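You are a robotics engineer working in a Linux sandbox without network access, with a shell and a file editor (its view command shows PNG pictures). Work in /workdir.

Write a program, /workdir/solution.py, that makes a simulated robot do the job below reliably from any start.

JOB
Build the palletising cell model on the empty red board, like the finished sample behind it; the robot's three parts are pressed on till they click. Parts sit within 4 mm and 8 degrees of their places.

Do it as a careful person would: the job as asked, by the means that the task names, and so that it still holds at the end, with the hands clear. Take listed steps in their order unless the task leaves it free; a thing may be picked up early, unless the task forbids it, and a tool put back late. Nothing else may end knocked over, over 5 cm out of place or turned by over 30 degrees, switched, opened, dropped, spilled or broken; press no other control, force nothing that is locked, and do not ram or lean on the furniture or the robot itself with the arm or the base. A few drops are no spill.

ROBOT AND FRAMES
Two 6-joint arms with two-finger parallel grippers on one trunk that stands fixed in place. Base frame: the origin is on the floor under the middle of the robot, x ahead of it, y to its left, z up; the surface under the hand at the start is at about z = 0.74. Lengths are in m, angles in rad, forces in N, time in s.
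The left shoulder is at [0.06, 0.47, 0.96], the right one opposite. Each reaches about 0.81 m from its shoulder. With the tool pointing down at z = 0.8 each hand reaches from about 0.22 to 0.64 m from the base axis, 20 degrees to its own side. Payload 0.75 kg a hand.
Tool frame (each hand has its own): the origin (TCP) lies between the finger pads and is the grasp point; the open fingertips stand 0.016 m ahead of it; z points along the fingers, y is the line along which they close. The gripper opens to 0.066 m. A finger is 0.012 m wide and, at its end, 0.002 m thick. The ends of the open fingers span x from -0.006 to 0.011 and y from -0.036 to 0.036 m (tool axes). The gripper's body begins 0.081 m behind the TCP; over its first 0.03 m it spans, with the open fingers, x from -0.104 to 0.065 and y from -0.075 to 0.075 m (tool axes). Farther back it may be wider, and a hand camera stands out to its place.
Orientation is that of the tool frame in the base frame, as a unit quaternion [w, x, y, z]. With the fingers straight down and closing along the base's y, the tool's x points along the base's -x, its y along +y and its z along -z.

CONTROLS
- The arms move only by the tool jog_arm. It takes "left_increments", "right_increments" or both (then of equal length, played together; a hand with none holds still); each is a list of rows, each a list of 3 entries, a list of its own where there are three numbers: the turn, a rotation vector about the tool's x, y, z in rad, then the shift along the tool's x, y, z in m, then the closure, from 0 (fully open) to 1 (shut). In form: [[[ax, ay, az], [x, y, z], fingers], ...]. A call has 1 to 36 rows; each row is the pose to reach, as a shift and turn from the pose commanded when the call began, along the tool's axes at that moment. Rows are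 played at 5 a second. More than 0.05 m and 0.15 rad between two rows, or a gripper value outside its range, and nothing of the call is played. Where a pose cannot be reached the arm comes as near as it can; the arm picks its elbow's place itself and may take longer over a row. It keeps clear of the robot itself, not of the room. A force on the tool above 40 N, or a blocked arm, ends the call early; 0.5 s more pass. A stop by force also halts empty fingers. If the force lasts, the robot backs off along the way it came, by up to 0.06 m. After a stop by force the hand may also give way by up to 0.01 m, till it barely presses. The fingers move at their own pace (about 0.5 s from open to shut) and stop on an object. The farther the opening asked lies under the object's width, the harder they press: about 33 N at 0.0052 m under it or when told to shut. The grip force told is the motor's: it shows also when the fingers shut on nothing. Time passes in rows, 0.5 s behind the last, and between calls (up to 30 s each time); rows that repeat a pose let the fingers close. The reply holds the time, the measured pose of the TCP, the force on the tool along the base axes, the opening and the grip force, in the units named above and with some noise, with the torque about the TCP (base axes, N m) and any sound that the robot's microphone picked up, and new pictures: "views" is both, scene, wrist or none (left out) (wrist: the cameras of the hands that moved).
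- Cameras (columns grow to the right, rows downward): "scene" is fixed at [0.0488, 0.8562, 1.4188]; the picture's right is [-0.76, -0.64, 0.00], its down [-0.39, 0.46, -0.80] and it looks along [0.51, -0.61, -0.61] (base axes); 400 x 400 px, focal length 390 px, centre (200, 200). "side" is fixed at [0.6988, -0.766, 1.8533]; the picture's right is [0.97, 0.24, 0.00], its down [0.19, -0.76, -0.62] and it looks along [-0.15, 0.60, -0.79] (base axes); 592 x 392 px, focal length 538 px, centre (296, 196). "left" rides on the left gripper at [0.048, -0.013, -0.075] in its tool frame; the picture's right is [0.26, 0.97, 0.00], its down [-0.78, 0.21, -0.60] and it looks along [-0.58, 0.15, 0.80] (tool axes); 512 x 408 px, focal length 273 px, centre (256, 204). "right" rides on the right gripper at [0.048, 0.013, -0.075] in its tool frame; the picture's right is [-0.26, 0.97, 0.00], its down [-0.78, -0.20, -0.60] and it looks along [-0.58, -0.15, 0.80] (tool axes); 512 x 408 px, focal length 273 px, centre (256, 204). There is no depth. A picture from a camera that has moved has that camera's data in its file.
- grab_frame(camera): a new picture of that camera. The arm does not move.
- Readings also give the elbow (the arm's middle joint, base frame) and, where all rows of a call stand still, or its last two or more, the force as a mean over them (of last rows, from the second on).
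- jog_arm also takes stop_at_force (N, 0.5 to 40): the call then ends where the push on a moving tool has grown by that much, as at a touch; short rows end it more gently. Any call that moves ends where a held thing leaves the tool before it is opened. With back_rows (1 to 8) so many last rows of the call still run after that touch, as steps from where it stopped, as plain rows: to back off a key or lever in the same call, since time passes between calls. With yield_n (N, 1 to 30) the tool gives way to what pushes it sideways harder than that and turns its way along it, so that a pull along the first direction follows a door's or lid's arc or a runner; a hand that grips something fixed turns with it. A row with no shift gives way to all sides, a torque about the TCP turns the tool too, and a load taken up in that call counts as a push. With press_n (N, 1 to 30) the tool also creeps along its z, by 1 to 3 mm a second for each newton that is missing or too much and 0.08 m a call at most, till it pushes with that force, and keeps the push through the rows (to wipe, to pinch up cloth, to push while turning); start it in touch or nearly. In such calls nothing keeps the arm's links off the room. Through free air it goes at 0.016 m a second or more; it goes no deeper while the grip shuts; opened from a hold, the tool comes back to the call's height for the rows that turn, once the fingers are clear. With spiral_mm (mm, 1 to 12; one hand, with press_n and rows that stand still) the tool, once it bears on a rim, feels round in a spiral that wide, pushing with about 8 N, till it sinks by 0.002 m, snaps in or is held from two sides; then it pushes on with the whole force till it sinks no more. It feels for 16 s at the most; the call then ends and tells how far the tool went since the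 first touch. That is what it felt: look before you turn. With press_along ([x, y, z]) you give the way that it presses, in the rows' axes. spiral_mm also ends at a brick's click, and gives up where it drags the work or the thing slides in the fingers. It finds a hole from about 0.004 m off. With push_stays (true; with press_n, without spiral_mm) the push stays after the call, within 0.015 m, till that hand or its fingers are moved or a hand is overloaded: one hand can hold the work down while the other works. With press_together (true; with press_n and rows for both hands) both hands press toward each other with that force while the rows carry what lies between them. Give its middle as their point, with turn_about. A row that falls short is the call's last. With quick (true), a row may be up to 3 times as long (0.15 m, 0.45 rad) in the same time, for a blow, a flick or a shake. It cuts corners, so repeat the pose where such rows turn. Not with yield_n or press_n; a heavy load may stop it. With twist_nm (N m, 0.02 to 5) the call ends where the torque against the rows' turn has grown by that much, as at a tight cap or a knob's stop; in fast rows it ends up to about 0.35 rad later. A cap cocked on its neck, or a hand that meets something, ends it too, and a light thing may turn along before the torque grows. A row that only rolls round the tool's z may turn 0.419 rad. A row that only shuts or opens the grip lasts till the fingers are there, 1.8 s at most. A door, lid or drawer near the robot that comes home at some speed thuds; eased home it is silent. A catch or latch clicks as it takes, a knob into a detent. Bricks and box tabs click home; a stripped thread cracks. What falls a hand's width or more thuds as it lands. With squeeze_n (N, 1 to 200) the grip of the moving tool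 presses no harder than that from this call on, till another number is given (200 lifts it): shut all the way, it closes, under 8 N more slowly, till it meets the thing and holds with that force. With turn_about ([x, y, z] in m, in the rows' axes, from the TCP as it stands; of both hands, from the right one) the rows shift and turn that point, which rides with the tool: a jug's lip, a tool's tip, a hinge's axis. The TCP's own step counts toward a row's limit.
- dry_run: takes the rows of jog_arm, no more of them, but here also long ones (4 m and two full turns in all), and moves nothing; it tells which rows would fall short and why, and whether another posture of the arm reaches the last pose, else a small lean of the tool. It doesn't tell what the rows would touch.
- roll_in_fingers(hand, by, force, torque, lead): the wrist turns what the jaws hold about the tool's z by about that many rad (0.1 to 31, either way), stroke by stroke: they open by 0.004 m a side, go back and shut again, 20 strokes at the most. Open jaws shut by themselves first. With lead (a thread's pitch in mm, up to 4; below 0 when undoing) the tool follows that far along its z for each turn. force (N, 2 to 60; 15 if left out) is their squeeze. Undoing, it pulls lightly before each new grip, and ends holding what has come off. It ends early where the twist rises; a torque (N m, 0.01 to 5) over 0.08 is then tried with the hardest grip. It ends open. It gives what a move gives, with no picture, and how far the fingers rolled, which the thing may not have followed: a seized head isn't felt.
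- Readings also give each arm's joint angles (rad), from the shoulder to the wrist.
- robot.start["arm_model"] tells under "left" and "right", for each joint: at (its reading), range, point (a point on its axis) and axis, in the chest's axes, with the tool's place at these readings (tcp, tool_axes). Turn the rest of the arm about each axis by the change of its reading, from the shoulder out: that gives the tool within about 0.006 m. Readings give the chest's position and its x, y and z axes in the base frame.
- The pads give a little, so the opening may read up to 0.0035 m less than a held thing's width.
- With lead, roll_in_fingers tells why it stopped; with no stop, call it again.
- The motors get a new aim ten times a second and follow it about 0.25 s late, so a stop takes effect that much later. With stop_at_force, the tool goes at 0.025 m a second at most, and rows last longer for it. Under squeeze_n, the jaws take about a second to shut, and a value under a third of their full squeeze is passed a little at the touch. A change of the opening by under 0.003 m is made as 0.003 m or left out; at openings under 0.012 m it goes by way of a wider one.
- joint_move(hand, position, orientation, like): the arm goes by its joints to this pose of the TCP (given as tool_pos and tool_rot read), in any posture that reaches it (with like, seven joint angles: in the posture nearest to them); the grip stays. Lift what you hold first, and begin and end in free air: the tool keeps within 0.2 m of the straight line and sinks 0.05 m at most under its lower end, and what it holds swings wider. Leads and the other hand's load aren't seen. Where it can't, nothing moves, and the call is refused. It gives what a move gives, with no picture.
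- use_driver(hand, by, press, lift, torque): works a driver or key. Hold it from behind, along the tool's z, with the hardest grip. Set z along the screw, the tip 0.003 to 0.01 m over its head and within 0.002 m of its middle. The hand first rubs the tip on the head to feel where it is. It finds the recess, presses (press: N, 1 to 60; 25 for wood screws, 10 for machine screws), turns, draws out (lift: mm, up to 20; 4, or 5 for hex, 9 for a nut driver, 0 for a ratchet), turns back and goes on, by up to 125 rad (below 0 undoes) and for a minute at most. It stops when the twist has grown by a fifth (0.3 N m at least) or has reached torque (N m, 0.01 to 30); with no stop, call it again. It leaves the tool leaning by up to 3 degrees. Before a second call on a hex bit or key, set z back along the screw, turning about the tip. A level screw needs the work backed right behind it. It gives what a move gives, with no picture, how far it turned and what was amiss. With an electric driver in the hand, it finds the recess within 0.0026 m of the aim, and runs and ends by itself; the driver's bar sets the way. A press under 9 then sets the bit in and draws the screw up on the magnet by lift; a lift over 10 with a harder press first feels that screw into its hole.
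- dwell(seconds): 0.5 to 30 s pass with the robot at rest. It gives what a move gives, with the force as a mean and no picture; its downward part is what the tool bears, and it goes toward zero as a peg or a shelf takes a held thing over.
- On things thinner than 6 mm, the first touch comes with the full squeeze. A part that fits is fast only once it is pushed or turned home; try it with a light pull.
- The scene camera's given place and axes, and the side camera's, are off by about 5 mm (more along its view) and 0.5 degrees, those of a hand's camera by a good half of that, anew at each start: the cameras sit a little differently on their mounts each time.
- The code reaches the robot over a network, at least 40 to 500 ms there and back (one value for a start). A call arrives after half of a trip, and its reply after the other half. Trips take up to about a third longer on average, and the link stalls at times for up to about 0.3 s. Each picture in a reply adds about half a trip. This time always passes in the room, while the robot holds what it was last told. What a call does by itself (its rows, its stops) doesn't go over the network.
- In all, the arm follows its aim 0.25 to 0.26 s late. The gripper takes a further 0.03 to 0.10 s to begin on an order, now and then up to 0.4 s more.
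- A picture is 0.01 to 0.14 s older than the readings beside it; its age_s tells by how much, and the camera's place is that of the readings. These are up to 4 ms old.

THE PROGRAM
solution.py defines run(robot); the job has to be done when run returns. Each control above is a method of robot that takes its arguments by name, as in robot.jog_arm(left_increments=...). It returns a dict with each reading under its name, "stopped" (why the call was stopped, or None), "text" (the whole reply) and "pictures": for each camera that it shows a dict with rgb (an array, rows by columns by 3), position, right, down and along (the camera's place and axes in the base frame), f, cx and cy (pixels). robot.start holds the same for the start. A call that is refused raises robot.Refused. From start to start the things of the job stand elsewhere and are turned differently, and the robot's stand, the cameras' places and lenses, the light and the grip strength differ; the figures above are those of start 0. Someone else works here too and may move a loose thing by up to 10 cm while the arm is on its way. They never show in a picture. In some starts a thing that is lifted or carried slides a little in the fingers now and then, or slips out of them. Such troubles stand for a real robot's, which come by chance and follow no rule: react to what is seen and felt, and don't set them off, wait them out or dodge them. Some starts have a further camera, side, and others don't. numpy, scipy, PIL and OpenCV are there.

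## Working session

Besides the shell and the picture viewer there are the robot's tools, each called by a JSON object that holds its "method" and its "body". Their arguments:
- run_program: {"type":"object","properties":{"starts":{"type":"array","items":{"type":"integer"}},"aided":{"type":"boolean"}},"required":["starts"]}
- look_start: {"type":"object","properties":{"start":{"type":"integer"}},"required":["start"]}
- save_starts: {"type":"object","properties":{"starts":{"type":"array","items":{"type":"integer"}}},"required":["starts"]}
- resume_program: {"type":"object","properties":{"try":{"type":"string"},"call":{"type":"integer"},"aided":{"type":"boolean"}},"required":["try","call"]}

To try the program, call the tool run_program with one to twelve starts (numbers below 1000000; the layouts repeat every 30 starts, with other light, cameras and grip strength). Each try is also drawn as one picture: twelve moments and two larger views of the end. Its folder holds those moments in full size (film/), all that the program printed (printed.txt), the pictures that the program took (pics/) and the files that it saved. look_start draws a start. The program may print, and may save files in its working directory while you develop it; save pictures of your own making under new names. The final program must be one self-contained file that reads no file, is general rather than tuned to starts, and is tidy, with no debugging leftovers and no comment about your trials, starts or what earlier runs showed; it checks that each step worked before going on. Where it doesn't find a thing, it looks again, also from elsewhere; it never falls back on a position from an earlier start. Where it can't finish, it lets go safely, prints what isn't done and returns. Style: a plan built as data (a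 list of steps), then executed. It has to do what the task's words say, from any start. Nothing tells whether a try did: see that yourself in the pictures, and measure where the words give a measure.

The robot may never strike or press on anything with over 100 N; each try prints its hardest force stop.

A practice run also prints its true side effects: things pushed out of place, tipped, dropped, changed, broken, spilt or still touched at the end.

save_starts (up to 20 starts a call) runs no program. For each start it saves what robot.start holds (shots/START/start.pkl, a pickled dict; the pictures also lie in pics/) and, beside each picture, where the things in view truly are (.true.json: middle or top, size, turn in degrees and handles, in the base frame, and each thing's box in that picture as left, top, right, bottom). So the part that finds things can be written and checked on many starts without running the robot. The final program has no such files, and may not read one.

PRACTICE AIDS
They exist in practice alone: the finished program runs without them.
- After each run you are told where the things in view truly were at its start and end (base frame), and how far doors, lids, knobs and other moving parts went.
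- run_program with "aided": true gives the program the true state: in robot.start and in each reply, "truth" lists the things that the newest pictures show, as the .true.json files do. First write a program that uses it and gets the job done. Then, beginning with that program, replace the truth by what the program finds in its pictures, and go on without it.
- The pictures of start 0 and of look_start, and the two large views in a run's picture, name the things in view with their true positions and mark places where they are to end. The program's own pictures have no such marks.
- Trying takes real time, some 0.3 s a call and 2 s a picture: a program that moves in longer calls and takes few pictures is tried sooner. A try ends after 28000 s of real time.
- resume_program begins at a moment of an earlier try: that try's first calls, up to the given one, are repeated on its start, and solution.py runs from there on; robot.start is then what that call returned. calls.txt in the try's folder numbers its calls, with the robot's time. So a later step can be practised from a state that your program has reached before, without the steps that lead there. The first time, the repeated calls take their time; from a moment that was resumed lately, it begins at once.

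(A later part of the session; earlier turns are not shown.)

```bash
cd /workdir && sed -n 1280,1780p solution.py
```

```text
def thinned(points, spacing):
    return points[np.unique(np.round(points / spacing), axis=0, return_index=True)[1]]


def spaced(shape, spacing):
    points = shape.skin(spacing)
    return points[shape.distance(points, 0.01) > -1e-4]


BODY_POINTS = spaced(BODY, 0.018)
FINGER = Shape(finger_pieces(0)[:2])
FINGER_POINTS = np.vstack([FINGER.corners[:4], [p for p in spaced(FINGER, 0.005) if p[2] > -0.015],
                           [p for p in spaced(FINGER, 0.009) if p[2] <= -0.015]])
HAND_BALLS = np.array([(0, y, -0.095, 0.042) for y in (-0.05, 0, 0.05)] + [
    (-0.075, 0, -0.106, 0.045), (0.042, 0, -0.103, 0.04), (0, 0, -0.145, 0.055), (0, 0, -0.2, 0.06)])
PLATFORM = [box(0, 174, -950, 950, 0, 96), box(0, 50, -200, 200, 0, 500)]
TABLE_ENDS = [box(950, 1150, -950, 950, 0, 500), box(0, 1150, 800, 950, 0, 500), box(0, 1150, -950, -800, 0, 500)]
SURROUNDINGS = Shape(painted("unknown", PLATFORM + TABLE_ENDS)), pose(p=TABLE_Z * Z)
MAY_BE_TAKEN = [box(0, 1150, -950, 950, 0, 115), box(660, 1150, -450, 450, 0, 270)]
UNSEEN = Shape(painted("unknown", MAY_BE_TAKEN)), pose(p=TABLE_Z * Z)
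MARGINS = ((0.021, 1), (0.012, 10), (0.003, 100))


def opening_for(width):
    return np.minimum(width + FINGER_ROOM, FULL_OPENING)


def finger_points(opening):
    """Points on both fingers, for one opening or many."""
    one = FINGER_POINTS + np.asarray(opening)[..., None, None] / 2 * Y
    return np.concatenate([one, one * [1, -1, 1]], -2)


def apply_all(poses, points):
    return points @ poses[..., :3, :3].swapaxes(-1, -2) + poses[..., None, :3, 3]


def arm_balls(side, tools):
    """Balls (centre and radius) that cover the hand's body and the forearm, for many tool poses."""
    hand = apply_all(tools, HAND_BALLS[:, :3])
    wrist, top = hand[..., -1, :], shoulder(side)
    out = unit(wrist - top)
    half = np.linalg.norm(wrist - top, axis=-1, keepdims=True) / 2
    elbow = top + half * out + np.sqrt(np.maximum(FORE_LINK ** 2 - half ** 2, 0)) * unit(Z - out * out[..., 2:])
    forearm = wrist[..., None, :] + np.linspace(0.2, 1, 5)[:, None] * (elbow - wrist)[..., None, :]
    return np.concatenate([hand, forearm], -2), np.r_[HAND_BALLS[:, 3], [0.05] * 5]


def balls_apart(a, b):
    gaps = np.linalg.norm(a[0][..., :, None, :] - b[0][..., None, :, :], axis=-1) - a[1][:, None] - b[1]
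    return gaps.min((-1, -2))


class Relief:
    """The heights of all that stands on the table. What is above it can be reached from straight above."""
    CELL, CORNER, CELLS = 0.0015, np.array([0.04, -0.95]), np.array([700, 1270])

    def __init__(self, scene):
        top = np.zeros(self.CELLS, np.uint16)
        pieces = [apply(T, corners) for shape, T in [SURROUNDINGS, *scene] for corners in shape.pieces]
        for corners in sorted(pieces, key=lambda corners: corners[:, 2].max()):
            outline_ = np.round((corners[:, :2] - self.CORNER)[:, ::-1] / self.CELL * 8).astype(np.int32)
            height = max(0, round((corners[:, 2].max() - TABLE_Z) * 1e4))
            cv2.fillConvexPoly(top, cv2.convexHull(outline_), height, cv2.LINE_8, 3)
        self.layers = {0: top}

    def grown(self, cells):
        if cells not in self.layers:
            first = max(n for n in self.layers if n < cells)
            layer = self.layers[first]
            for n in range(first, cells):
                brush = cv2.getStructuringElement(cv2.MORPH_RECT if n % 2 else cv2.MORPH_CROSS, (3, 3))
                layer = cv2.dilate(layer, brush)
            self.layers[cells] = layer
        return self.layers[cells]

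    def gap(self, points, margin):
        """How far the points are above the relief, when that is grown sideways by the margin."""
        cells = np.clip(((points[..., :2] - self.CORNER) / self.CELL + 0.5).astype(int), 0, self.CELLS - 1)
        return points[..., 2] - TABLE_Z - 1e-4 * self.grown(round(margin / self.CELL))[cells[..., 0], cells[..., 1]]

    def body_gap(self, side, tools, margin):
        centres, radii = arm_balls(side, tools)
        under_forearm = self.gap(centres[..., -5:, :], 0.024) - radii[-5:]
        return np.minimum(self.gap(apply_all(tools, BODY_POINTS), margin).min(-1), under_forearm.min(-1))

    def crowding(self, side, tools, carried):
        """0 where the hand and the points it carries (fingers and load) are well clear, over 100 where they touch."""
        points = apply_all(tools, carried)
        return sum(weight * (np.minimum(self.gap(points, margin).min(-1), self.body_gap(side, tools, margin)) < margin)
                   for margin, weight in MARGINS)


def posture_costs(arm, tools, lenient=False):
    """How awkward each tool pose is for the arm (inf: out of reach), and the joint readings for it."""
    q = arm.calibration.postures(tools)
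    room = np.minimum(q - JOINT_LOW, JOINT_HIGH - q).min(-1)
    bend, pitch = q[..., 2] + arm.calibration.state[2] - ELBOW_OFFSET, np.abs(q[..., 4])
    strict = 0.0 if lenient else 1.0
    ok = (room > 0.03 + 0.05 * strict) & (bend > 0.25 + 0.07 * strict) & (pitch > 0.15 + 0.08 * strict)
    cost = (2 * np.maximum(0.25 - room, 0) + 2 * np.maximum(0.6 - bend, 0) + 2 * np.maximum(0.6 - pitch, 0)
            + 0.15 * q[..., 3] ** 2 + 0.02 * q[..., 5] ** 2 + 0.5 * (q[..., 4] < 0))
    for T in arm.mishaps:
        alike = (tools[..., :3, :3] * T[:3, :3]).sum((-1, -2)) > 1 + 2 * math.cos(25 * DEG)
        near = np.linalg.norm(tools[..., :3, 3] - T[:3, 3], axis=-1) < 0.016
        cost += 1.2 * (alike & near)[..., None]
    cost = np.where(ok, cost, np.inf)
    best = cost.argmin(-1)
    return cost.min(-1), np.take_along_axis(q, best[..., None, None], -2)[..., 0, :]


def hold_costs(arm, tools, widths, relief, lenient=False):
    """How poor it is to take or let go of a part with the tool at each pose (inf: not possible)."""
    costs = np.full(len(tools), np.inf)
    i = np.flatnonzero((tools[:, 2, 2] < -0.15) & (np.abs(tools[:, 2, 1]) < (0.42 if lenient else 0.3)))
    cost, q = posture_costs(arm, tools[i], lenient)
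    higher = tools[i].copy()
    higher[:, 2, 3] += 0.035
    cost_higher, q_higher = posture_costs(arm, higher, True)
    ok = np.isfinite(cost + cost_higher) & (np.abs(q - q_higher).max(-1) < 0.8)
    i, cost = i[ok], cost[ok]
    ok = relief.body_gap(arm.side, tools[i], 0.009 if lenient else 0.012) > (0.003 if lenient else 0.007)
    i, cost = i[ok], cost[ok]
    points = apply_all(tools[i], np.concatenate([finger_points(opening_for(widths[i])), finger_points(widths[i])], -2))
    gap = relief.gap(points, 0.0 if lenient else 0.0015).min(-1)
    tight = 0.6 * (relief.gap(points, 0.0045).min(-1) < 0) + 0.3 * (relief.body_gap(arm.side, tools[i], 0.021) < 0.015)
    tilt, camera_low = np.arccos(np.minimum(-tools[i, 2, 2], 1)), np.maximum(-tools[i, 2, 0], 0)
    cost += tight + 200 * np.maximum(0.003 - gap, 0) + 0.9 * tilt ** 2 + camera_low + 2 * np.abs(tools[i, 2, 1])
    costs[i] = np.where(gap > (-0.002 if lenient else 0.001), cost, np.inf)
    return costs


def hands_apart(giver, giver_width, taker, taker_width):
    """The least gap between two hands on one part, while one comes and the other goes; fingers count double."""
    T = inv(giver) @ taker
    slides = [T, shifted(T, -0.025 * T[:3, 2]), shifted(T, 0.025 * Z)]
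    theirs = np.vstack([finger_points(opening_for(taker_width)), finger_points(taker_width)])
    theirs, body = (np.vstack([apply(S, points) for S in slides]) for points in (theirs, BODY_POINTS))
    tips = [fingers(round(w / MM)) for w in (giver_width, float(opening_for(giver_width)))]
    return min(BODY.distance(np.vstack([theirs, body]), 0.05).min(), tips[1].distance(body, 0.05).min(),
               2 * min(shape.distance(theirs, 0.025).min() for shape in tips))


# ---------------------------------------------------------------- which hand takes a part, how, and by way of what

Hold = namedtuple("Hold", "arm tool width cost askew", defaults=(0.0,))
Route = namedtuple("Route", "cost hold then", defaults=(None,))
Put = namedtuple("Put", "pose final")
Pass = namedtuple("Pass", "giver_pose taker")
NO_ROUTE = Route(np.inf, None)
TRANSFER_COST = 2.0


@functools.lru_cache(maxsize=None)
def meeting_poses(side):
    """Poses of a hand that holds a part out to the other one."""
    return np.array([pose(rot_z(side * (90 + turn) * DEG) @ rot_y((90 + dip) * DEG) @ rot_z(roll * DEG), (x, y, z))
                     for x in (0.36, 0.44) for y in (-0.08, 0, 0.08) for z in (0.9, 0.98, 1.06)
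                     for turn in range(-75, 31, 15) for dip in range(-15, 76, 15) for roll in range(0, 360, 30)])


class Router:
    """Finds the cheapest way to bring a part to its place: directly, by way of the table, or from hand to hand."""

    def __init__(self, arms, kind, relief, goal, clicks):
        self.arms, self.kind, self.relief, self.goal, self.clicks = arms, kind, relief, goal, clicks
        self.all_holds = [Hold(arm, *grasp) for arm in arms for grasp in kind.grasps]
        self.meetings = {}

    def rate(self, holds, T, lenient=False):
        """Each hold's cost with the part at T, and the turn of the part that suits it best."""
        costs, spins = np.full((len(holds), len(self.kind.spins)), np.inf), self.kind.spins
        for arm in self.arms:
            i = [k for k, hold in enumerate(holds) if hold.arm is arm]
            if i:
                tools = T @ spins @ np.array([holds[k].tool for k in i])[:, None]
                widths = np.repeat([holds[k].width for k in i], len(spins))
                costs[i] = hold_costs(arm, tools.reshape(-1, 4, 4), widths, self.relief, lenient).reshape(len(i), -1)
        return costs.min(1), spins[costs.argmin(1)]

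    def picks(self, T, lenient=False):
        """The ways to pick the part up at T, best first."""
        holds = self.all_holds
        costs, spins = self.rate(holds, T, lenient)
        if lenient and not self.kind.round and costs.min() == np.inf:
            holds = self.askew(T)
            costs, spins = self.rate(holds, T, lenient)
        return sorted([h._replace(tool=spin @ h.tool, cost=h.cost + cost)
                       for h, cost, spin in zip(holds, costs, spins) if cost < np.inf], key=lambda h: h.cost)

    def askew(self, T):
        """Holds with the hand turned off the part's line; the fingers turn the part as they shut."""
        holds = []
        for hold, angle in itertools.product(self.all_holds, np.array([10, -10, 20, -20, 30, -30]) * DEG):
            tool = inv(T) @ turned_about(T @ hold.tool, apply(T @ hold.tool, PAD), angle * Z)
            if (T @ tool)[2, 2] < -0.15 and posture_costs(hold.arm, T @ tool, True)[0] < np.inf:
                width = self.kind.span(tool, FULL_OPENING)
                if width < FULL_OPENING - 0.008:
                    holds.append(Hold(hold.arm, tool, width, hold.cost + 1 + 4 * abs(angle), angle))
        return holds

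    def finishes(self, holds, lenient=False):
        """Routes by which these holds put the part straight in its place."""
        costs, spins = self.rate(holds, shifted(self.goal, 0.002 * Z), lenient)
        if self.clicks:
            off_axis = np.array([norm(apply(hold.tool, PAD)[:2]) for hold in holds])
            costs = np.where(off_axis < 0.012, 1.5 * costs + 80 * off_axis, np.inf)
        return sorted([Route(h.cost + cost, h, Put(self.goal @ spin, True))
                       for h, cost, spin in zip(holds, costs, spins) if cost < np.inf], key=lambda route: route.cost)

    def spots(self, rests):
        """Free and level places between the arms at which the part can be left in one of these rests."""
        places = [(x, y, TABLE_Z) for x in np.arange(0.33, 0.6, 0.015) for y in np.arange(-0.21, 0.22, 0.015)]
        places = np.array(sorted(places, key=lambda p: math.hypot(p[0] - 0.06, abs(p[1]) + 0.47)))
        found = []
        for rest, yaw in itertools.product(rests, range(0, self.kind.period, 30)):
            T = at(yaw=yaw) @ rest
            T = shifted(T, -apply(T, self.kind.shape.middle) * [1, 1, 0])
            points = places[:, None] + thinned(apply(T, self.kind.load) * [1, 1, 0], 0.008)
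            highest, lowest = -self.relief.gap(points, 0.009).min(1), -self.relief.gap(points, 0).max(1)
            taken = []
            for place in (places + highest[:, None] * Z)[(highest - lowest < 0.001) & (highest < DECK * MM + 0.002)]:
                if len(taken) < (12 if self.kind.round else 3) and all(norm(place - other) > 0.04 for other in taken):
                    taken.append(place)
            found += [shifted(T, place) for place in taken]
        return found

    def anywhere(self, hold):
        """A place at which this hold can leave the part for now, or None."""
        for rests in (self.kind.steady, self.kind.rests):
            costs = [(*self.rate([hold], T, True), T) for T in self.spots(rests)]
            cost, spin, T = min(costs, key=lambda option: option[0][0], default=([np.inf], None, None))
            if cost[0] < np.inf:
                return Put(T @ spin[0], False)
        return None

    def onward(self):
        """The routes that may follow a transfer."""
        return self.finishes(self.all_holds) or self.finishes(self.all_holds, True)

    def stations(self):
        """Places on the table from which the part can be taken straight to its place, with the cost of that."""
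        onward = varied(self.onward, 16)
        holds, costs = [route.hold for route in onward], [route.cost for route in onward]
        spots = self.spots(self.kind.steady) if onward else ()
        options = [((self.rate(holds, T)[0] + costs).min(), T) for T in spots]
        return sorted([option for option in options if option[0] < np.inf], key=lambda option: option[0])

    def by_table(self, holds, stations, lenient):
        """For each hold its best route by way of one of these places, best first."""
        routes = [NO_ROUTE] * len(holds)
        for later, T in stations:
            costs, spins = self.rate(holds, T, lenient)
            routes = [cheapest([route, Route(hold.cost + cost + TRANSFER_COST + later, hold, Put(T @ spin, False))])
                      for route, hold, cost, spin in zip(routes, holds, costs, spins)]
        return sorted([route for route in routes if route.hold], key=lambda route: route.cost)

    def meeting(self, giver, taker):
        """The giver's best tool pose for a handover, and its cost."""
        if giver.arm not in self.meetings:
            poses = meeting_poses(giver.arm.side)
            costs = posture_costs(giver.arm, poses)[0] + 3 * (poses[:, 2, 3] - 0.9)
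            self.meetings[giver.arm] = poses[costs < 2], costs[costs < 2]
        poses, costs = self.meetings[giver.arm]
        theirs = poses @ (inv(giver.tool) @ taker.tool)
        their_costs, q = posture_costs(taker.arm, theirs)
        costs = costs + their_costs
        carried = np.vstack([finger_points(FULL_OPENING), apply(inv(giver.tool), self.kind.load)])
        for i in np.argsort(costs)[:min(60, np.isfinite(costs).sum())]:
            back, their_back = (T @ pose(p=-0.06 * Z) for T in (poses[i], theirs[i]))
            their_back_cost, back_q = posture_costs(taker.arm, their_back, True)
            mine, others = arm_balls(giver.arm.side, poses[i]), arm_balls(taker.arm.side, theirs[i])
            if (np.isfinite(their_back_cost + posture_costs(giver.arm, back, True)[0])
                    and np.abs(back_q - q[i]).max() < 1
                    and balls_apart(mine, (others[0][-6:], others[1][-6:])) > 0.03
                    and balls_apart((mine[0][-6:], mine[1][-6:]), others) > 0.03
                    and not self.relief.crowding(giver.arm.side, np.array([poses[i], back]), carried).any()
                    and not self.relief.crowding(taker.arm.side, np.array([theirs[i], their_back]),
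                                                 finger_points(FULL_OPENING)).any()):
                return poses[i], costs[i]
        return None, np.inf

    def by_air(self, holds, onward, lenient, patience=400):
        best = NO_ROUTE
        spins = self.kind.spins[::3 if self.kind.round else 1]
        takers = [(route.hold._replace(tool=spin @ route.hold.tool), route.cost) for route in onward for spin in spins]
        if not takers:
            return best
        a, b = np.array([hold.tool for hold in holds]), np.array([hold.tool for hold, _ in takers])
        facing = a[:, :3, 2] @ b[:, :3, 2].T
        apart = np.linalg.norm(apply_all(a, PAD[None]) - apply_all(b, PAD[None])[:, 0], axis=2)
        other = np.array([hold.arm.side for hold in holds])[:, None] != [hold.arm.side for hold, _ in takers]
        costs = np.add.outer([hold.cost for hold in holds], [cost for _, cost in takers]) + TRANSFER_COST
        costs = np.where(other & (facing < 0.4) & (apart > 0.018), costs + 0.5 * (facing + 1), np.inf)
        order = np.argsort(costs, axis=None)[:min(20000, np.isfinite(costs).sum())]
        for i, j in zip(*np.unravel_index(order, costs.shape)):
            if costs[i, j] + 0.3 > best.cost or patience <= 0:
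                break
            giver, taker = holds[i], takers[j][0]
            bodies = [(apply(hold.tool, HAND_BALLS[:, :3]), HAND_BALLS[:, 3]) for hold in (giver, taker)]
            if balls_apart(*bodies) < 0.012:
                continue
            gap, patience = hands_apart(giver.tool, giver.width, taker.tool, taker.width), patience - 1
            if gap > (0.016 if lenient else 0.022):
                T, cost = self.meeting(giver, taker)
                cost, patience = cost + costs[i, j] + 20 * max(0.04 - gap, 0), patience - 8
                if cost < best.cost:
                    best = Route(cost, giver, Pass(T, taker))
        return best

    def roundabout(self, holds):
        """A route with two transfers: from hand to hand and then by the table, or by the table and then anyhow."""
        best = self.by_air(holds, self.by_table(self.all_holds, self.stations, False), True)
        firsts = [cheapest(self.by_table(varied(holds, 16), [(0, T)], True)) for T in self.spots(self.kind.steady)]
        for first in sorted(firsts, key=lambda route: route.cost)[:24]:
            if first.cost + TRANSFER_COST + 2 < best.cost:
                best = cheapest([best, first._replace(cost=first.cost + self.route(self.picks(first.then.pose)).cost)])
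        return best

    def route(self, holds, lenient=False):
        """The best route that begins with one of these holds."""
        best = cheapest(self.finishes(holds, lenient))
        if not holds or best.cost < holds[0].cost + TRANSFER_COST + 0.5:
            return best
        best = cheapest([best, *self.by_table(varied(holds, 16), self.stations, lenient),
                         self.by_air(holds, self.onward, lenient)])
        return self.roundabout(holds) if lenient and self.onward and not best.hold else best


def cheapest(routes):
    return min([NO_ROUTE, *routes], key=lambda route: route.cost)


def varied(options, count):
    """The best few holds (or routes) for each arm that are not much alike."""
    chosen = []
    for option in options:
        hold = getattr(option, "hold", option)
        rivals = [h for h in (getattr(o, "hold", o) for o in chosen) if h.arm is hold.arm]
        if len(rivals) < count and all(np.abs(h.tool - hold.tool)[:3].max(0) @ [1, 0, 1, 20] > 0.3 for h in rivals):
            chosen.append(option)
    return chosen


# ---------------------------------------------------------------- the things on the table, as seen

ON_THE_LEVEL = spread([0.15 * DEG, 0.15 * DEG, 20 * DEG], [0.05, 0.05, 0.2 * MM])
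AS_IT_LIES = spread([2 * DEG, 2 * DEG, 20 * DEG], [0.05, 0.05, 1 * MM])
AS_IT_FELL = spread([8 * DEG, 8 * DEG, 20 * DEG], [0.05, 0.05, 4 * MM])
LEAST_SHARE, FAIR_SHARE, SURE_SHARE = 0.55, 0.7, 0.93
FEW_EDGES, SURE_WAY = 90, 40
Find = namedtuple("Find", "quality thing view cov match")


class Thing(Frame):
    def __init__(self, belief, kind, T=np.eye(4), cov=ON_THE_LEVEL, parent=None):
        super().__init__(belief, T, cov, parent)
        self.kind, self.lost, self.fallen, self.disturbed = kind, parent is None, False, False
        self.evidence, self.hunted, self.or_else = np.zeros(len(kind.look_alikes)), False, []

    @property
    def held(self):
        return isinstance(self.parent, Arm)

    @property
    def middle(self):
        return apply(self.pose, self.kind.shape.middle)

    def freedom(self):
        """The axes (the last is the normal) and the pivot of the plane in which it slides: the pads' or the level."""
        if self.held:
            return self.parent.pose[:3, [2, 0, 1]], apply(self.parent.pose, PAD)
        return np.eye(3), self.middle

    def leeway(self, turn, shift):
        axes, pivot = self.freedom()
        return spread([0, 0, turn], [shift, shift, 0], axes, pivot - self.pose[:3, 3])

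    def disturb(self, turn, shift):
        """It may have slid: by about that much, and now and then by far more."""
        self.loosen(self.leeway(turn, shift))
        self.disturbed = True

    def slid(self, far):
        """Poses to which it may have slid, and the slack round each. Between the pads it may have sagged a long way."""
        (axes, pivot), T = self.freedom(), self.pose
        a, b, normal = axes.T
        turn, shift = (8 * DEG, 5 * MM) if self.held else (min(6 * DEG, 8 * MM / self.kind.shape.radius), 6 * MM)
        slides = [(0, 0 * Z), (1, 0 * Z), (-1, 0 * Z), (0, a), (0, -a), (0, b), (0, -b)]
        if self.held:
            down = unit(normal[2] * normal - Z)
            slides += [(turns, down * shifts) for turns in (0, 2, -2, 4, -4)[:5 if far else 1]
                       for shifts in (0, 2, 4, 6, 8) if turns or shifts]
        poses = [shifted(turned_about(T, pivot, turns * turn * normal), shift * way) for turns, way in slides]
        if self.held:
            pads = apply(self.parent.pose, PAD + np.outer([-0.01, 0, 0.008], Z))
            poses[7:] = [U for U in poses[7:] if self.kind.shape.distance(apply(inv(U), pads), 0.01).min() < 0.004]
        return poses, self.leeway(turn, shift) + spread(0.3 * DEG, 0.3 * MM)

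    @property
    def known(self):
        return not self.lost and getattr(self.parent, "known", True)

    @property
    def way_known(self):
        """Whether it is sure which way round it lies."""
        return len(self.evidence) == 1 or self.evidence[0] > self.evidence[1:].max() + SURE_WAY

    def turn_right_way(self):
        """Takes it to lie the way round that the pictures bear out best."""
        best = self.evidence.argmax()
        self.turn(self.kind.look_alikes[best])
        self.evidence = np.roll(self.evidence, -best)


class View(Frame):
    """A picture, with the pose that its camera had and the hands that may show in it."""

    def __init__(self, picture, camera, arms):
        super().__init__(camera.belief, camera.pose, np.zeros((6, 6)), camera)
        self.attach(None)
        self.picture, self.arm, self.shown = picture, camera.parent, []
        picture.camera = self.local
        self.hands = [(shape, inv(self.local) @ arm.pose) for arm in arms
                      for shape in (fingers(round(arm.width / MM)), BODY)[:1 if arm is self.arm else 2]]

    def correct(self, change):
        super().correct(change)
        self.picture.camera = self.local

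    def hands_shown(self):
        return [(shape, self.local @ T) for shape, T in self.hands]

    def sees(self, point, scene):
        """Whether the picture shows that point of the table well, with nothing before it."""
        pixel, depth = self.picture.project(point[None])
        return (0.02 < depth[0] < 0.55 and self.picture.inside(pixel, 60)[0]
                and self.picture.cast(pixel, scene + self.hands_shown())[0][0] > depth[0] - 0.04)

    def shows(self, thing, share):
        """Whether more than that share of the thing lies within the picture."""
        pixels, depth = self.picture.project(apply(thing.pose, thing.kind.shape.corners))
        return ((depth > 0.02) & self.picture.inside(pixels)).mean() > share


def in_the_way(picture, shape, T, scene):
    """Those of the scene that may lie before or behind the shape in the picture."""
    def cone(shape, T):
        to = apply(T, shape.middle) - picture.camera[:3, 3]
        return unit(to), math.asin(shape.radius / norm(to)) if shape.radius < norm(to) else math.pi

    way, width = cone(shape, T)
    cones = [cone(*other) for other in scene]
    return [other for other, (w, a) in zip(scene, cones) if math.acos(min(1, w @ way)) < a + width + 0.1]


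class World:
    """Takes pictures, finds the things in them and keeps their poses in step with what is seen."""

    def __init__(self, robot):
        self.belief, self.views, self.cameras = Belief(), [], {}
        self.arms = [Arm(robot, name, self.belief) for name in SIDES]
        self.arms[1].other, self.arms[0].other = self.arms
        self.things = [Thing(self.belief, KINDS[name]) for name in LOOSE]
        self.board = self.things[0]
        in_slot = spread([0.5 * DEG, 0.5 * DEG, 0.5 * DEG], [0.5 * MM, 0.5 * MM, 0.4 * MM])
        self.things += [Thing(self.belief, KINDS[name], slot, in_slot, rack)
                        for rack in self.things for name, slot in RACKS.get(rack.kind.name, ())]

    def mount_camera(self, arm, pictures):
        mount = find_mount(arm.side, pictures)
        self.cameras[arm] = Frame(self.belief, arm.pose @ mount, spread(0.15 * DEG, 0.3 * MM), arm)

    def look(self, arm):
        self.views.append(View(arm.look(), self.cameras[arm], self.arms))
        if len(self.views) > 10:
            self.belief.remove(self.views.pop(0))
        return self.views[-1]

    def carried(self, arm):
        """Points on the fingers and on what they hold, in the tool's frame."""
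        loads = [apply(thing.local, thing.kind.load) for thing in self.riders(arm)]
        return np.vstack([finger_points(arm.width), *loads])

    def relief(self, but=(), more=()):
        return Relief(self.scene([*but, *(thing for thing in self.things if thing.held)]) + list(more))

    def scene(self, but=()):
        return [(thing.kind.shape, thing.pose) for thing in self.things if thing.known and thing not in but]

    def riders(self, thing):
        return [other for other in self.things if other.parent is thing and not other.lost]

    def slopes_in(self, view, thing):
        return thing.slopes() - slopes_at(view, thing.pose[:3, 3])

    def around(self, thing, view):
        return in_the_way(view.picture, thing.kind.shape, thing.pose, self.scene([thing]) + view.hands_shown())
```

```bash
cd /workdir && sed -n 1780,2280p solution.py
```

```text
    def match(self, thing, view, T, slack=spread(0.2 * DEG, 0.3 * MM)):
        """Fits the thing to the picture from the pose T, within what is known and the slack."""
        shape, cov = thing.kind.shape, 2 * self.belief.doubt(self.slopes_in(view, thing)) + slack
        distance = max(norm(apply(T, shape.middle) - view.pose[:3, 3]), shape.radius)
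        tilt = cov[0, 0] + cov[1, 1] + (0 if thing.kind.round else cov[2, 2])
        blur = math.sqrt(np.trace(cov[3:, 3:]) + tilt * shape.radius ** 2) * view.picture.f / distance
        around = self.around(thing, view)
        matches = [fit(view.picture, shape, T, cov, around, reach) for reach in (3, 6, 12, 24)
                   if reach == 3 or 1.2 * blur < reach <= max(5 * blur, 6) or reach == 24 < blur]

        def worth(match):
            twist = twist_between(T, match.pose)
            return match.share - 0.005 * twist @ np.linalg.solve(cov, twist)

        return max(matches, key=worth)

    def learn(self, thing, view, match):
        thing.move_to(match.prior)
        view.shown.append(thing)
        self.belief.learn(self.slopes_in(view, thing), match.info, match.pull)
        if len(thing.evidence) > 1:
            around, slack = self.around(thing, view), spread(0.3 * DEG, 0.3 * MM)
            thing.evidence += [merit(fit(view.picture, thing.kind.shape, thing.pose @ turn, slack, around, 3))
                               for turn in thing.kind.look_alikes]

    def sight(self, thing, view, may_slide=False):
        """Learns from the picture where the thing is. True: seen; False: not where it should be; None: hidden."""
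        if not (thing.known and view.shows(thing, 0 if thing is self.board else 0.1)):
            return None
        if thing in view.shown:
            return True
        match = max((self.match(thing, view, T) for T in (thing.pose, *thing.or_else)), key=lambda m: m.share)
        end_on = thing.parent is view.arm and match.count < FEW_EDGES
        if match.count < 15 or (end_on or not view.shows(thing, 0.1)) and match.share <= LEAST_SHARE:
            return None
        if may_slide and not end_on and match.share < (SURE_SHARE if thing.disturbed else FAIR_SHARE):
            poses, slack = thing.slid(match.share < LEAST_SHARE)
            slid = max((self.match(thing, view, T, slack) for T in poses), key=merit)
            if (slid.share > max(match.share + 0.05, LEAST_SHARE + 0.07)
                    and merit(slid) > merit(match) + 12 + 0.1 * match.count):
                thing.loosen(slack)
                match = slid
        if match.share > LEAST_SHARE:
            self.learn(thing, view, match)
            thing.disturbed, thing.or_else = thing.disturbed and end_on, []
        return match.share > LEAST_SHARE

    def lose(self, thing, fallen=False):
        thing.attach(None)
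        thing.lost, thing.fallen = True, thing.fallen or fallen

    def whole(self, thing):
        """The thing's shape with all that rides on it."""
        riders = [piece for rider in self.riders(thing) for piece in moved(rider.kind.pieces, rider.local)]
        return Shape(thing.kind.pieces + riders) if riders else thing.kind.shape

    def leads(self, view, thing, shape):
        """Patches in the picture that may be this thing, with a measure of how promising they are."""
        picture, found = view.picture, []
        backdrop = Backdrop(picture, self.scene() + view.hands_shown())
        paint = PAINT["yellow"] if PAINT["yellow"] in shape.paint and shape.radius < 0.15 else thing.kind.paint
        for patch in backdrop.blobs(paint):
            place = picture.on_level(patch.mean(0)[None], TABLE_Z + 0.01)[0]
            scale = norm(place - picture.camera[:3, 3]) / picture.f
            area = len(patch) * scale ** 2 / shape.radius ** 2
            margin = shape.radius + shape.high.max()
            if (0.04 < area < 6 and scale < 0.003 and TABLE_X[0] - 0.03 < place[0] < TABLE_X[1] + margin
                    and TABLE_Y[0] < place[1] < TABLE_Y[1]):
                hull = cv2.fillPoly(np.zeros_like(backdrop.paints), [cv2.convexHull(patch)], 1)
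                at_hand = (cv2.dilate(hull, np.ones((11, 11))) * backdrop.covered).any()
                cut = at_hand or not picture.inside(patch, 3).all()
                found.append((min(area, 0.8) / scale * (0.4 if cut else 1), patch))
        return found

    def examine(self, view, thing, shape, patch):
        """The best fit of the lost thing to a patch of the picture."""
        picture, kind = view.picture, thing.kind
        pixel, others = patch.mean(0)[None], self.scene() + view.hands_shown()
        on_deck = self.board.known and (np.abs(apply(inv(self.board.pose), picture.on_level(
            pixel, TABLE_Z + 0.025))[0, :2]) < self.board.kind.shape.high[0, :2]).all()
        level = TABLE_Z + (DECK * MM if on_deck else 0)
        rests = kind.rests[not (kind.steady or on_deck):] if thing.fallen else kind.first_rests
        guesses = []
        for rest in rests:
            for yaw in range(0, kind.period if rest[2, 2] > 0.9 and shape is kind.shape else 360, 10):
                T = pose(rot_z(yaw * DEG), level * Z) @ rest
                middle = apply(T, shape.middle)
                guesses.append(shifted(T, picture.on_level(pixel, middle[2])[0] - middle))
        size = shape.radius * picture.f / norm(apply(guesses[0], shape.middle) - picture.camera[:3, 3])
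        shrink = 4 if size > 110 else 2 if size > 45 else 1
        backdrop = Backdrop(picture, others, shrink)
        reach = max(0.6 * size, np.abs(patch - pixel).max() - 0.5 * size)
        tried, best = [], Find(0, thing, view, None, None)
        scored = backdrop.slide(shape, guesses, int(reach / shrink) + 2)
        for score, _, T in scored:
            if len(tried) == 3 or score < 0.75 * scored[0][0] or score <= 0:
                break
            if any(norm(twist_between(T, U)[:3]) < 25 * DEG for U in tried):
                continue
            tried += [T]
            T = backdrop.slide(shape, [T @ pose(rot(T[2, :3] * a * DEG)) for a in (-4, 0, 4)], 6)[0][2]
            cov = AS_IT_FELL if thing.fallen else ON_THE_LEVEL if T[2, 2] > 0.999 else AS_IT_LIES
            seen = cov + self.belief.doubt(slopes_at(view, T[:3, 3]))
            match = fit(picture, shape, T, seen, in_the_way(picture, shape, T, others), 24 if shrink > 2 else 12)
            colours = (backdrop.slide(shape, [match.pose], 1) + [(0, 0)])[0][1]
            quality = match.share * math.sqrt(max(colours, 0)) * match.count / (match.count + 3)
            if quality > best.quality and self.has_room(shape, match.pose):
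                best = Find(quality, thing, view, cov, match)
        return best

    def has_room(self, shape, T):
        """Whether a thing of that shape would lie on the table there, and not inside another."""
        x, y, _ = apply(T, shape.middle)
        points = apply(T, (shape.low + shape.high) / 2)
        sunk = ((other.distance(apply(inv(U), points), 0.01) < -0.004).mean() > 0.3 for other, U in self.scene())
        return TABLE_X[0] < x < TABLE_X[1] and TABLE_Y[0] < y < TABLE_Y[1] and not any(sunk)

    def accept(self, find, views):
        thing = find.thing
        thing.put(find.match.prior, find.cov)
        thing.lost, thing.evidence[:] = False, 0
        self.learn(thing, find.view, find.match)
        for view in views:
            if view is not find.view:
                self.sight(thing, view)
        thing.turn_right_way()

    def search(self, thing, views, least=0.33):
        """Looks for a lost thing in the pictures; tells whether it was found."""
        shape, finds = self.whole(thing), []
        leads = [(promise, view, patch) for view in views for promise, patch in self.leads(view, thing, shape)]
        for _, view, patch in sorted(leads, key=lambda lead: -lead[0])[:8]:
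            finds.append(self.examine(view, thing, shape, patch))
            if finds[-1].quality > 0.68:
                break
        best = max(finds, key=lambda find: find.quality, default=None)
        if best and best.quality > least:
            self.accept(best, views)
        return not thing.lost


# ---------------------------------------------------------------- getting about

PARK = np.array([0, -0.3, 1.7, 0, 1.6, 0])
ROOMY = JOINT_LOW + [0.3, 0.3, ELBOW_OFFSET + SAFE_BEND, 0.3, 0.3, 0.3]
Way = namedtuple("Way", "cost clear worst stops")


@functools.lru_cache(maxsize=None)
def outlooks():
    """Camera poses round a point that show it in the part of the picture which the fingers leave free."""
    sights = [rot_z(bearing * DEG) @ rot_y((90 + dip) * DEG)
              for bearing in range(0, 360, 20) for dip in range(20, 90, 15)]
    rolls = [rot_z(roll * DEG) @ rot(-17 * DEG * X) for roll in range(0, 360, 30)]
    return np.array([[pose(R @ roll, -distance * R[:, 2]) for roll in rolls]
                     for R in sights for distance in (0.15, 0.2, 0.26, 0.33, 0.42)])


class Mover:
    """Moves one arm about without touching anything, as things stand when it is made."""

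    def __init__(self, world, arm, blind=False):
        self.world, self.arm, self.other = world, arm, arm.other
        self.relief = world.relief(more=[UNSEEN] * blind)
        self.carried = world.carried(arm)
        self.few = thinned(self.carried, 0.02)
        self.other_balls = self.balls(self.other, self.other.pose, thinned(world.carried(self.other), 0.02))

    @staticmethod
    def balls(arm, tools, points):
        centres, radii = arm_balls(arm.side, tools)
        return np.concatenate([centres, apply_all(tools, points)], -2), np.r_[radii, [0.006] * len(points)]

    def apart(self, tools):
        return balls_apart(self.balls(self.arm, tools, self.few), self.other_balls)

    def crowding(self, tools):
        apart = self.apart(tools)
        return (self.relief.crowding(self.arm.side, tools, self.carried)
                + sum(weight * (apart < margin + 0.005) for margin, weight in MARGINS))

    def tools_along(self, stops):
        return np.array([self.arm.calibration.tool(q)
                         for a, b in zip(stops, stops[1:]) for q in [a, *joint_line(a, b, 0.05)]])

    def above(self, q, least=0.0):
        """The joint readings at which the hand is clear, as little as may be above where it is at q."""
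        calibration, options = self.arm.calibration, []
        T = calibration.tool(q)
        foot = self.carried[apply(T, self.carried)[:, 2].argmin()]
        for height in np.arange(0, 0.2, 0.015):
            q = calibration.joints(self.arm.raised(T, height, foot), q)
            if height >= least:
                crowding = self.relief.crowding(self.arm.side, shifted(calibration.tool(q), -0.005 * Z), self.carried)
                options.append((crowding, height, q))
                if crowding == 0:
                    break
        return min(options, key=lambda option: option[:2])[2]

    def rise(self):
        q = self.above(self.arm.q)
        if np.abs(q - self.arm.q).max() > 0.015:
            self.arm.glide(self.arm.calibration.tool(q), 0.02)

    def way_to(self, goal):
        """Joint readings to pass on the way; they are bent away from the straight line till it is clear."""
        start, random = self.arm.q, np.random.default_rng(0)
        ends = self.crowding(self.tools_along([start, start]))[0] + self.crowding(self.tools_along([goal, goal]))[0]

        def rate(stops):
            crowding = self.crowding(self.tools_along([start, *stops, goal]))
            return Way(crowding.sum() + 0.02 * len(crowding), crowding.sum() <= 2 * ends + 2, crowding.max(), stops)

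        best = rate([])
        for attempt in range(200):
            if best.clear:
                break
            stops = best.stops
            if not (len(stops) and attempt % 3):
                stops = start + np.outer(np.sort(random.random(2)) ** [2, 0.5], goal - start)
            change = random.normal(size=(2, 6)) * [0.2, 0.2, 0.25, 0.2, 0.3, 0.4] - [0, 0.25, 0, 0, 0, 0]
            stops = np.clip(stops + change * random.random((2, 1)) * (0.5 + attempt / 100), ROOMY, JOINT_HIGH - 0.05)
            best = min(best, rate(stops), key=lambda way: way.cost)
        if best.worst >= 100 > ends:
            raise Trouble("there is no free way for the arm")
        return [*best.stops, goal]

    def make_room(self, *stops):
        """Sends the other hand home if it is idle and near this one's way."""
        if (not self.world.riders(self.other) and np.abs(self.other.q - PARK).max() > 0.1
                and self.apart(self.tools_along([self.arm.q, *stops])).min() < 0.06):
            Mover(self.world, self.other).travel(PARK, False)
            self.__init__(self.world, self.arm)

    def travel(self, goal, first_right=True):
        self.rise()
        if first_right:
            self.make_room(goal)
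        for q in self.way_to(goal):
            self.arm.swing(q)
        for thing in self.world.riders(self.arm):
            thing.disturb(0.7 * DEG, 0.5 * MM)

    def joints(self, tool):
        cost, q = posture_costs(self.arm, tool, True)
        if cost == np.inf:
            raise Trouble("that is out of the arm's reach")
        return self.arm.calibration.joints(tool, q)

    def approach(self, tool, least):
        """Goes to a clear place straight above that pose of the tool."""
        q = self.joints(tool)
        high = self.above(q, least)
        self.make_room(high, q)
        self.travel(high)

    def hidden(self, points, eyes, but):
        """The share of the points that something hides from each eye."""
        other_hand = [(shape, self.other.pose) for shape in (BODY, fingers(round(self.other.width / MM)))]
        scene = self.world.scene(but) + other_hand
        centres, radii = (values[-6:] for values in arm_balls(self.other.side, self.other.pose))
        shares = []
        for point in points:
            rays, to = eyes - point, centres - point
            along = np.clip(rays @ to.T / (rays ** 2).sum(1, keepdims=True), 0, 1)
            blocked = (np.linalg.norm(along[..., None] * rays[:, None] - to, axis=2) < radii).any(1)
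            for shape, T in scene:
                blocked |= shape.cast(apply(inv(T), point), rays @ T[:3, :3])[0] < 1
            shares.append(blocked)
        return np.mean(shares, 0)

    def outlook(self, points, but=(), earlier=(), distance=0.15, dip=35 * DEG, across=0 * Z):
        """The cost and joint readings of the best view of the points, from a new side and across a given direction."""
        centre, cameras = points.mean(0), outlooks().copy()
        offsets = cameras[:, 0, :3, 3].copy()
        cameras[..., :3, 3] += centre
        tools = cameras @ inv(self.world.cameras[self.arm].local)
        costs, q = posture_costs(self.arm, tools, True)
        view_costs = (8 * np.abs(np.linalg.norm(offsets, axis=1) - distance)
                      + 4 * self.hidden(points, centre + offsets, but)
                      + (np.arcsin(unit(offsets)[:, 2]) - dip) ** 2 + 2 * (unit(offsets) @ across) ** 2
                      + sum(2 * np.maximum(unit(offsets) @ unit(eye - centre), 0) ** 4 for eye in earlier))
        costs = (0.5 * costs + view_costs[:, None] + 0.08 * np.abs(q - self.arm.q).sum(-1)).ravel()
        order = np.argsort(costs)[:np.isfinite(costs).sum()]
        for batch in np.array_split(order, len(order) // 40 + 1):
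            poses = tools.reshape(-1, 4, 4)[batch]
            clear = (self.crowding(poses) == 0) & (self.apart(poses) > 0.04)
            if clear.any():
                return costs[batch[clear][0]], q.reshape(-1, 6)[batch[clear][0]]
        return np.inf, None


# ---------------------------------------------------------------- looking about

SURVEY = np.array([[0.9, 0.5, 0.9, 0, 2.0, -0.5], [0.5, 0.5, 0.9, 0, 1.6, -0.9],
                   [0.2, 0.3, 1.2, 0, 1.9, -0.2], [-0.1, 0.2, 1.3, 0, 2.0, -0.3]])
LOOKOUTS = np.array([(x, y, TABLE_Z) for x in (0.33, 0.52, 0.72) for y in np.arange(-0.6, 0.61, 0.2)])


def some(points, count=8):
    return points[np.linspace(0, len(points) - 1, count).astype(int)]


class Scout:
    """Decides where to look from, and finds things again that are not where they were."""

    def __init__(self, world):
        self.world = world

    def survey(self):
        world = self.world
        for arm in world.arms:
            arm.grip(FULL_OPENING)
            Mover(world, arm, True).travel(PARK)
        for arm in world.arms:
            first = arm.look()
            for q in SURVEY:
                Mover(world, arm, True).travel(q)
                if arm not in world.cameras:
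                    world.mount_camera(arm, [first, arm.look()])
                world.look(arm)
            Mover(world, arm, True).travel(PARK)
        for thing in world.things:
            if thing.lost:
                world.search(thing, world.views)
        self.hunt([thing for thing in world.things if thing.lost])

    def go_to_see(self, arms, points, blind=False, **wishes):
        """Sends the free arm that gets the best view of the points there; tells which, or None."""
        movers = [Mover(self.world, arm, blind) for arm in arms if not self.world.riders(arm)]
        _, q, mover = min([(*mover.outlook(points, **wishes), mover) for mover in movers],
                          key=lambda option: option[0], default=(0, None, None))
        if q is None:
            return None
        mover.travel(q, len(arms) > 1)
        mover.arm.grip(FULL_OPENING)
        return mover.arm

    def views_of(self, thing, arms, count, dip=40 * DEG):
        """Pictures of the thing from so many sides, each taken when it is asked for."""
        eyes = []
        for _ in range(count):
            arm = self.go_to_see(arms, some(apply(thing.pose, thing.kind.load)), but=[thing], earlier=eyes, dip=dip)
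            if arm:
                eyes.append(self.world.cameras[arm].pose[:3, 3])
                yield self.world.look(arm)

    def hunt(self, things, near=None):
        """Looks for lost things all over the table, beginning near a place, till they are found."""
        world, views = self.world, []
        places = LOOKOUTS if near is None else [near, near, *sorted(LOOKOUTS, key=lambda place: norm(place - near))]
        for place in places:
            if not any(thing.lost for thing in things):
                break
            eyes = [view.pose[:3, 3] for view in views if view.sees(place, world.scene())]
            if len(eyes) < 2:
                arm = self.go_to_see(world.arms, (place + 0.01 * Z)[None], blind=True,
                                     earlier=eyes, distance=0.3, dip=65 * DEG)
                if arm:
                    views.append(world.look(arm))
                    self.take_bearings(views[-1])
                    for thing in things:
                        if thing.lost:
                            world.search(thing, views[-1:])

    def take_bearings(self, view, but=None):
        """Learns how the camera lies from the largest known things in its picture."""
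        world, marks = self.world, []
        for thing in world.things:
            distance = norm(thing.middle - view.pose[:3, 3])
            if (thing.known and not thing.parent and thing is not but and thing.kind.name != "sample"
                    and view.shows(thing, 0.6 if thing is not world.board else 0.1 if distance > 0.3 else 0)
                    and distance < 0.22 + 3 * thing.kind.shape.radius):
                marks.append(thing)
        for thing in sorted(marks, key=lambda thing: -thing.kind.shape.radius)[:2]:
            world.sight(thing, view, thing.disturbed)

    def relocate(self, thing, view):
        """Searches the picture for a thing that did not show at its place; tells whether it was found."""
        thing.lost = True
        found = self.world.search(thing, [view])
        thing.lost = False
        return found

    def expect(self, view, thing):
        """Updates the thing from the picture and tells whether it showed; trouble if it lies quite otherwise."""
        world = self.world
        middle, before, carrier = thing.middle, thing.pose, thing.parent if isinstance(thing.parent, Thing) else None
        self.take_bearings(view, carrier or thing)
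        if carrier and world.sight(carrier, view, True) is False:
            self.relocate(carrier, view)
        seen = world.sight(thing, view, True)
        if seen is False and not thing.parent:
            seen = self.relocate(thing, view)
        thing.turn_right_way()
        if norm(middle - thing.middle) > 0.025 or norm(twist_between(before, thing.pose)[:3]) > 35 * DEG:
            raise Trouble(f"the {thing.kind.name} does not lie as it seemed to")
        return seen

    def confirm(self, thing, arms):
        """Looks for the thing from other sides till it shows. If it does not, it is lost, or its rack is."""
        rack = thing.parent if thing.parent is not self.world.board else None
        if rack:
            rack.disturbed = True
        if not any(self.expect(view, thing) for view in self.views_of(thing, arms, 2)):
            self.world.lose(*((rack, False) if rack and rack.disturbed else (thing, thing.parent is not None)))
            raise Trouble(f"the {thing.kind.name} is not where it was")
        return True

    def check_round(self, view, point, but):
        """Makes sure that the loose things near the point are where they were."""
        for thing in self.world.things[2:]:
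            if (thing.known and not thing.parent and thing not in but and view.shows(thing, 0.7)
                    and norm((thing.middle - point)[:2]) < 0.14 + thing.kind.shape.radius
                    and self.world.sight(thing, view, True) is False):
                self.relocate(thing, view)

    def inspect(self, thing):
        """Looks at the thing from several sides, till it is sure which way round it lies."""
        seen = False
        for view in self.views_of(thing, self.world.arms, 5, (70 if thing.kind.name == "base" else 40) * DEG):
            seen |= bool(self.expect(view, thing))
            if thing.way_known:
                return
        thing.evidence[0] += SURE_WAY
        if not seen:
            self.world.lose(thing)
            raise Trouble(f"the {thing.kind.name} is not where it was")


# ---------------------------------------------------------------- handling the parts

GRIP_ERROR, EASE = 0.0032, 0.0055
HOVER, IN_LEAD, ENGAGED = 0.0045, 0.0015, 0.0048
TRIES = 6


class Place(namedtuple("Place", "support seat depth clicks aside", defaults=(0.0, False, np.zeros(3)))):
    """Where a part is to be set down: a pose on a support (or on the table), in a socket of that depth."""

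    def goal(self, height=0.0):
        return shifted(self.support.pose @ self.seat if self.support else self.seat, height * Z)

    @property
    def away(self):
        """The step to the side from which the part comes, to keep off its neighbours."""
        return self.support.pose[:3, :3] @ self.aside if self.support else 0 * Z

    def tool(self, thing, height):
        """The tool's pose with the part at that height; it leans away from its neighbours."""
        goal = shifted(self.goal(height), 0.05 * self.away)
        return turned_about(goal, goal[:3, 3], 2 * DEG * np.cross(Z, unit(self.away))) @ inv(thing.local)

    def height_of(self, thing):
        return (thing.pose - self.goal())[2, 3]

    def holds(self, thing, distance, angle):
        """Whether the thing is within that distance and angle of this place."""
        kind, T = thing.kind, self.goal()
        R = T[:3, :3].T @ thing.pose[:3, :3]
        turn = math.acos(min(1, R[2, 2])) if kind.round else min(norm(rotvec(R @ spin[:3, :3])) for spin in kind.spins)
        return turn < angle and norm((thing.pose[:3, 3] - T[:3, 3]) * [1, 1, 0.7]) < distance


def hold_on(thing):
    return Hold(thing.parent, inv(thing.local), thing.parent.span, 0.0)


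def way_out(tool):
    """The way in which open fingers leave a part: between straight back and straight up."""
    return unit(Z - tool[2, 1] * tool[:3, 1] - tool[:3, 2])


class Hands:
    """Picks parts up, passes them over and puts them in place, checking each move."""

    def __init__(self, world, scout):
        self.world, self.scout = world, scout

    def see(self, arm, thing):
        return self.scout.expect(self.world.look(arm), thing)

    def has_room(self, arm, tool, width, thing):
        """Whether the hand can take or leave the thing with the tool at that pose."""
        return hold_costs(arm, tool[None], np.array([width]), self.world.relief([thing]), True)[0] < np.inf

    def shut_on(self, thing, hold, tool=None):
        """Brings the open fingers round the part (or to that pose of the tool) and shuts them."""
        arm, tool = hold.arm, thing.pose @ hold.tool if tool is None else tool
        arm.settle(tool, 0.001, step=0.008)
        if norm(apply(tool, PAD) - apply(arm.pose, PAD)) > 0.004:
            raise Trouble("something is in the fingers' way")
        arm.grip(0)
        if not hold.width * (0.5 if hold.askew else 1) - GRIP_ERROR < arm.span < hold.width + GRIP_ERROR:
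            raise Trouble(f"the fingers did not close on the {thing.kind.name} as they should")
        self.take(arm, thing, apply(hold.tool, PAD))
        if hold.askew:
            pad = apply(arm.pose, PAD)
            thing.loosen(spread([1 * DEG, 1 * DEG, 3 * DEG], [2 * MM, 2 * MM, 0.3 * MM], pivot=pad - thing.pose[:3, 3]))
            thing.or_else = [turned_about(thing.pose, pad, share * hold.askew * Z) for share in (0.33, 0.67, 1)]
```

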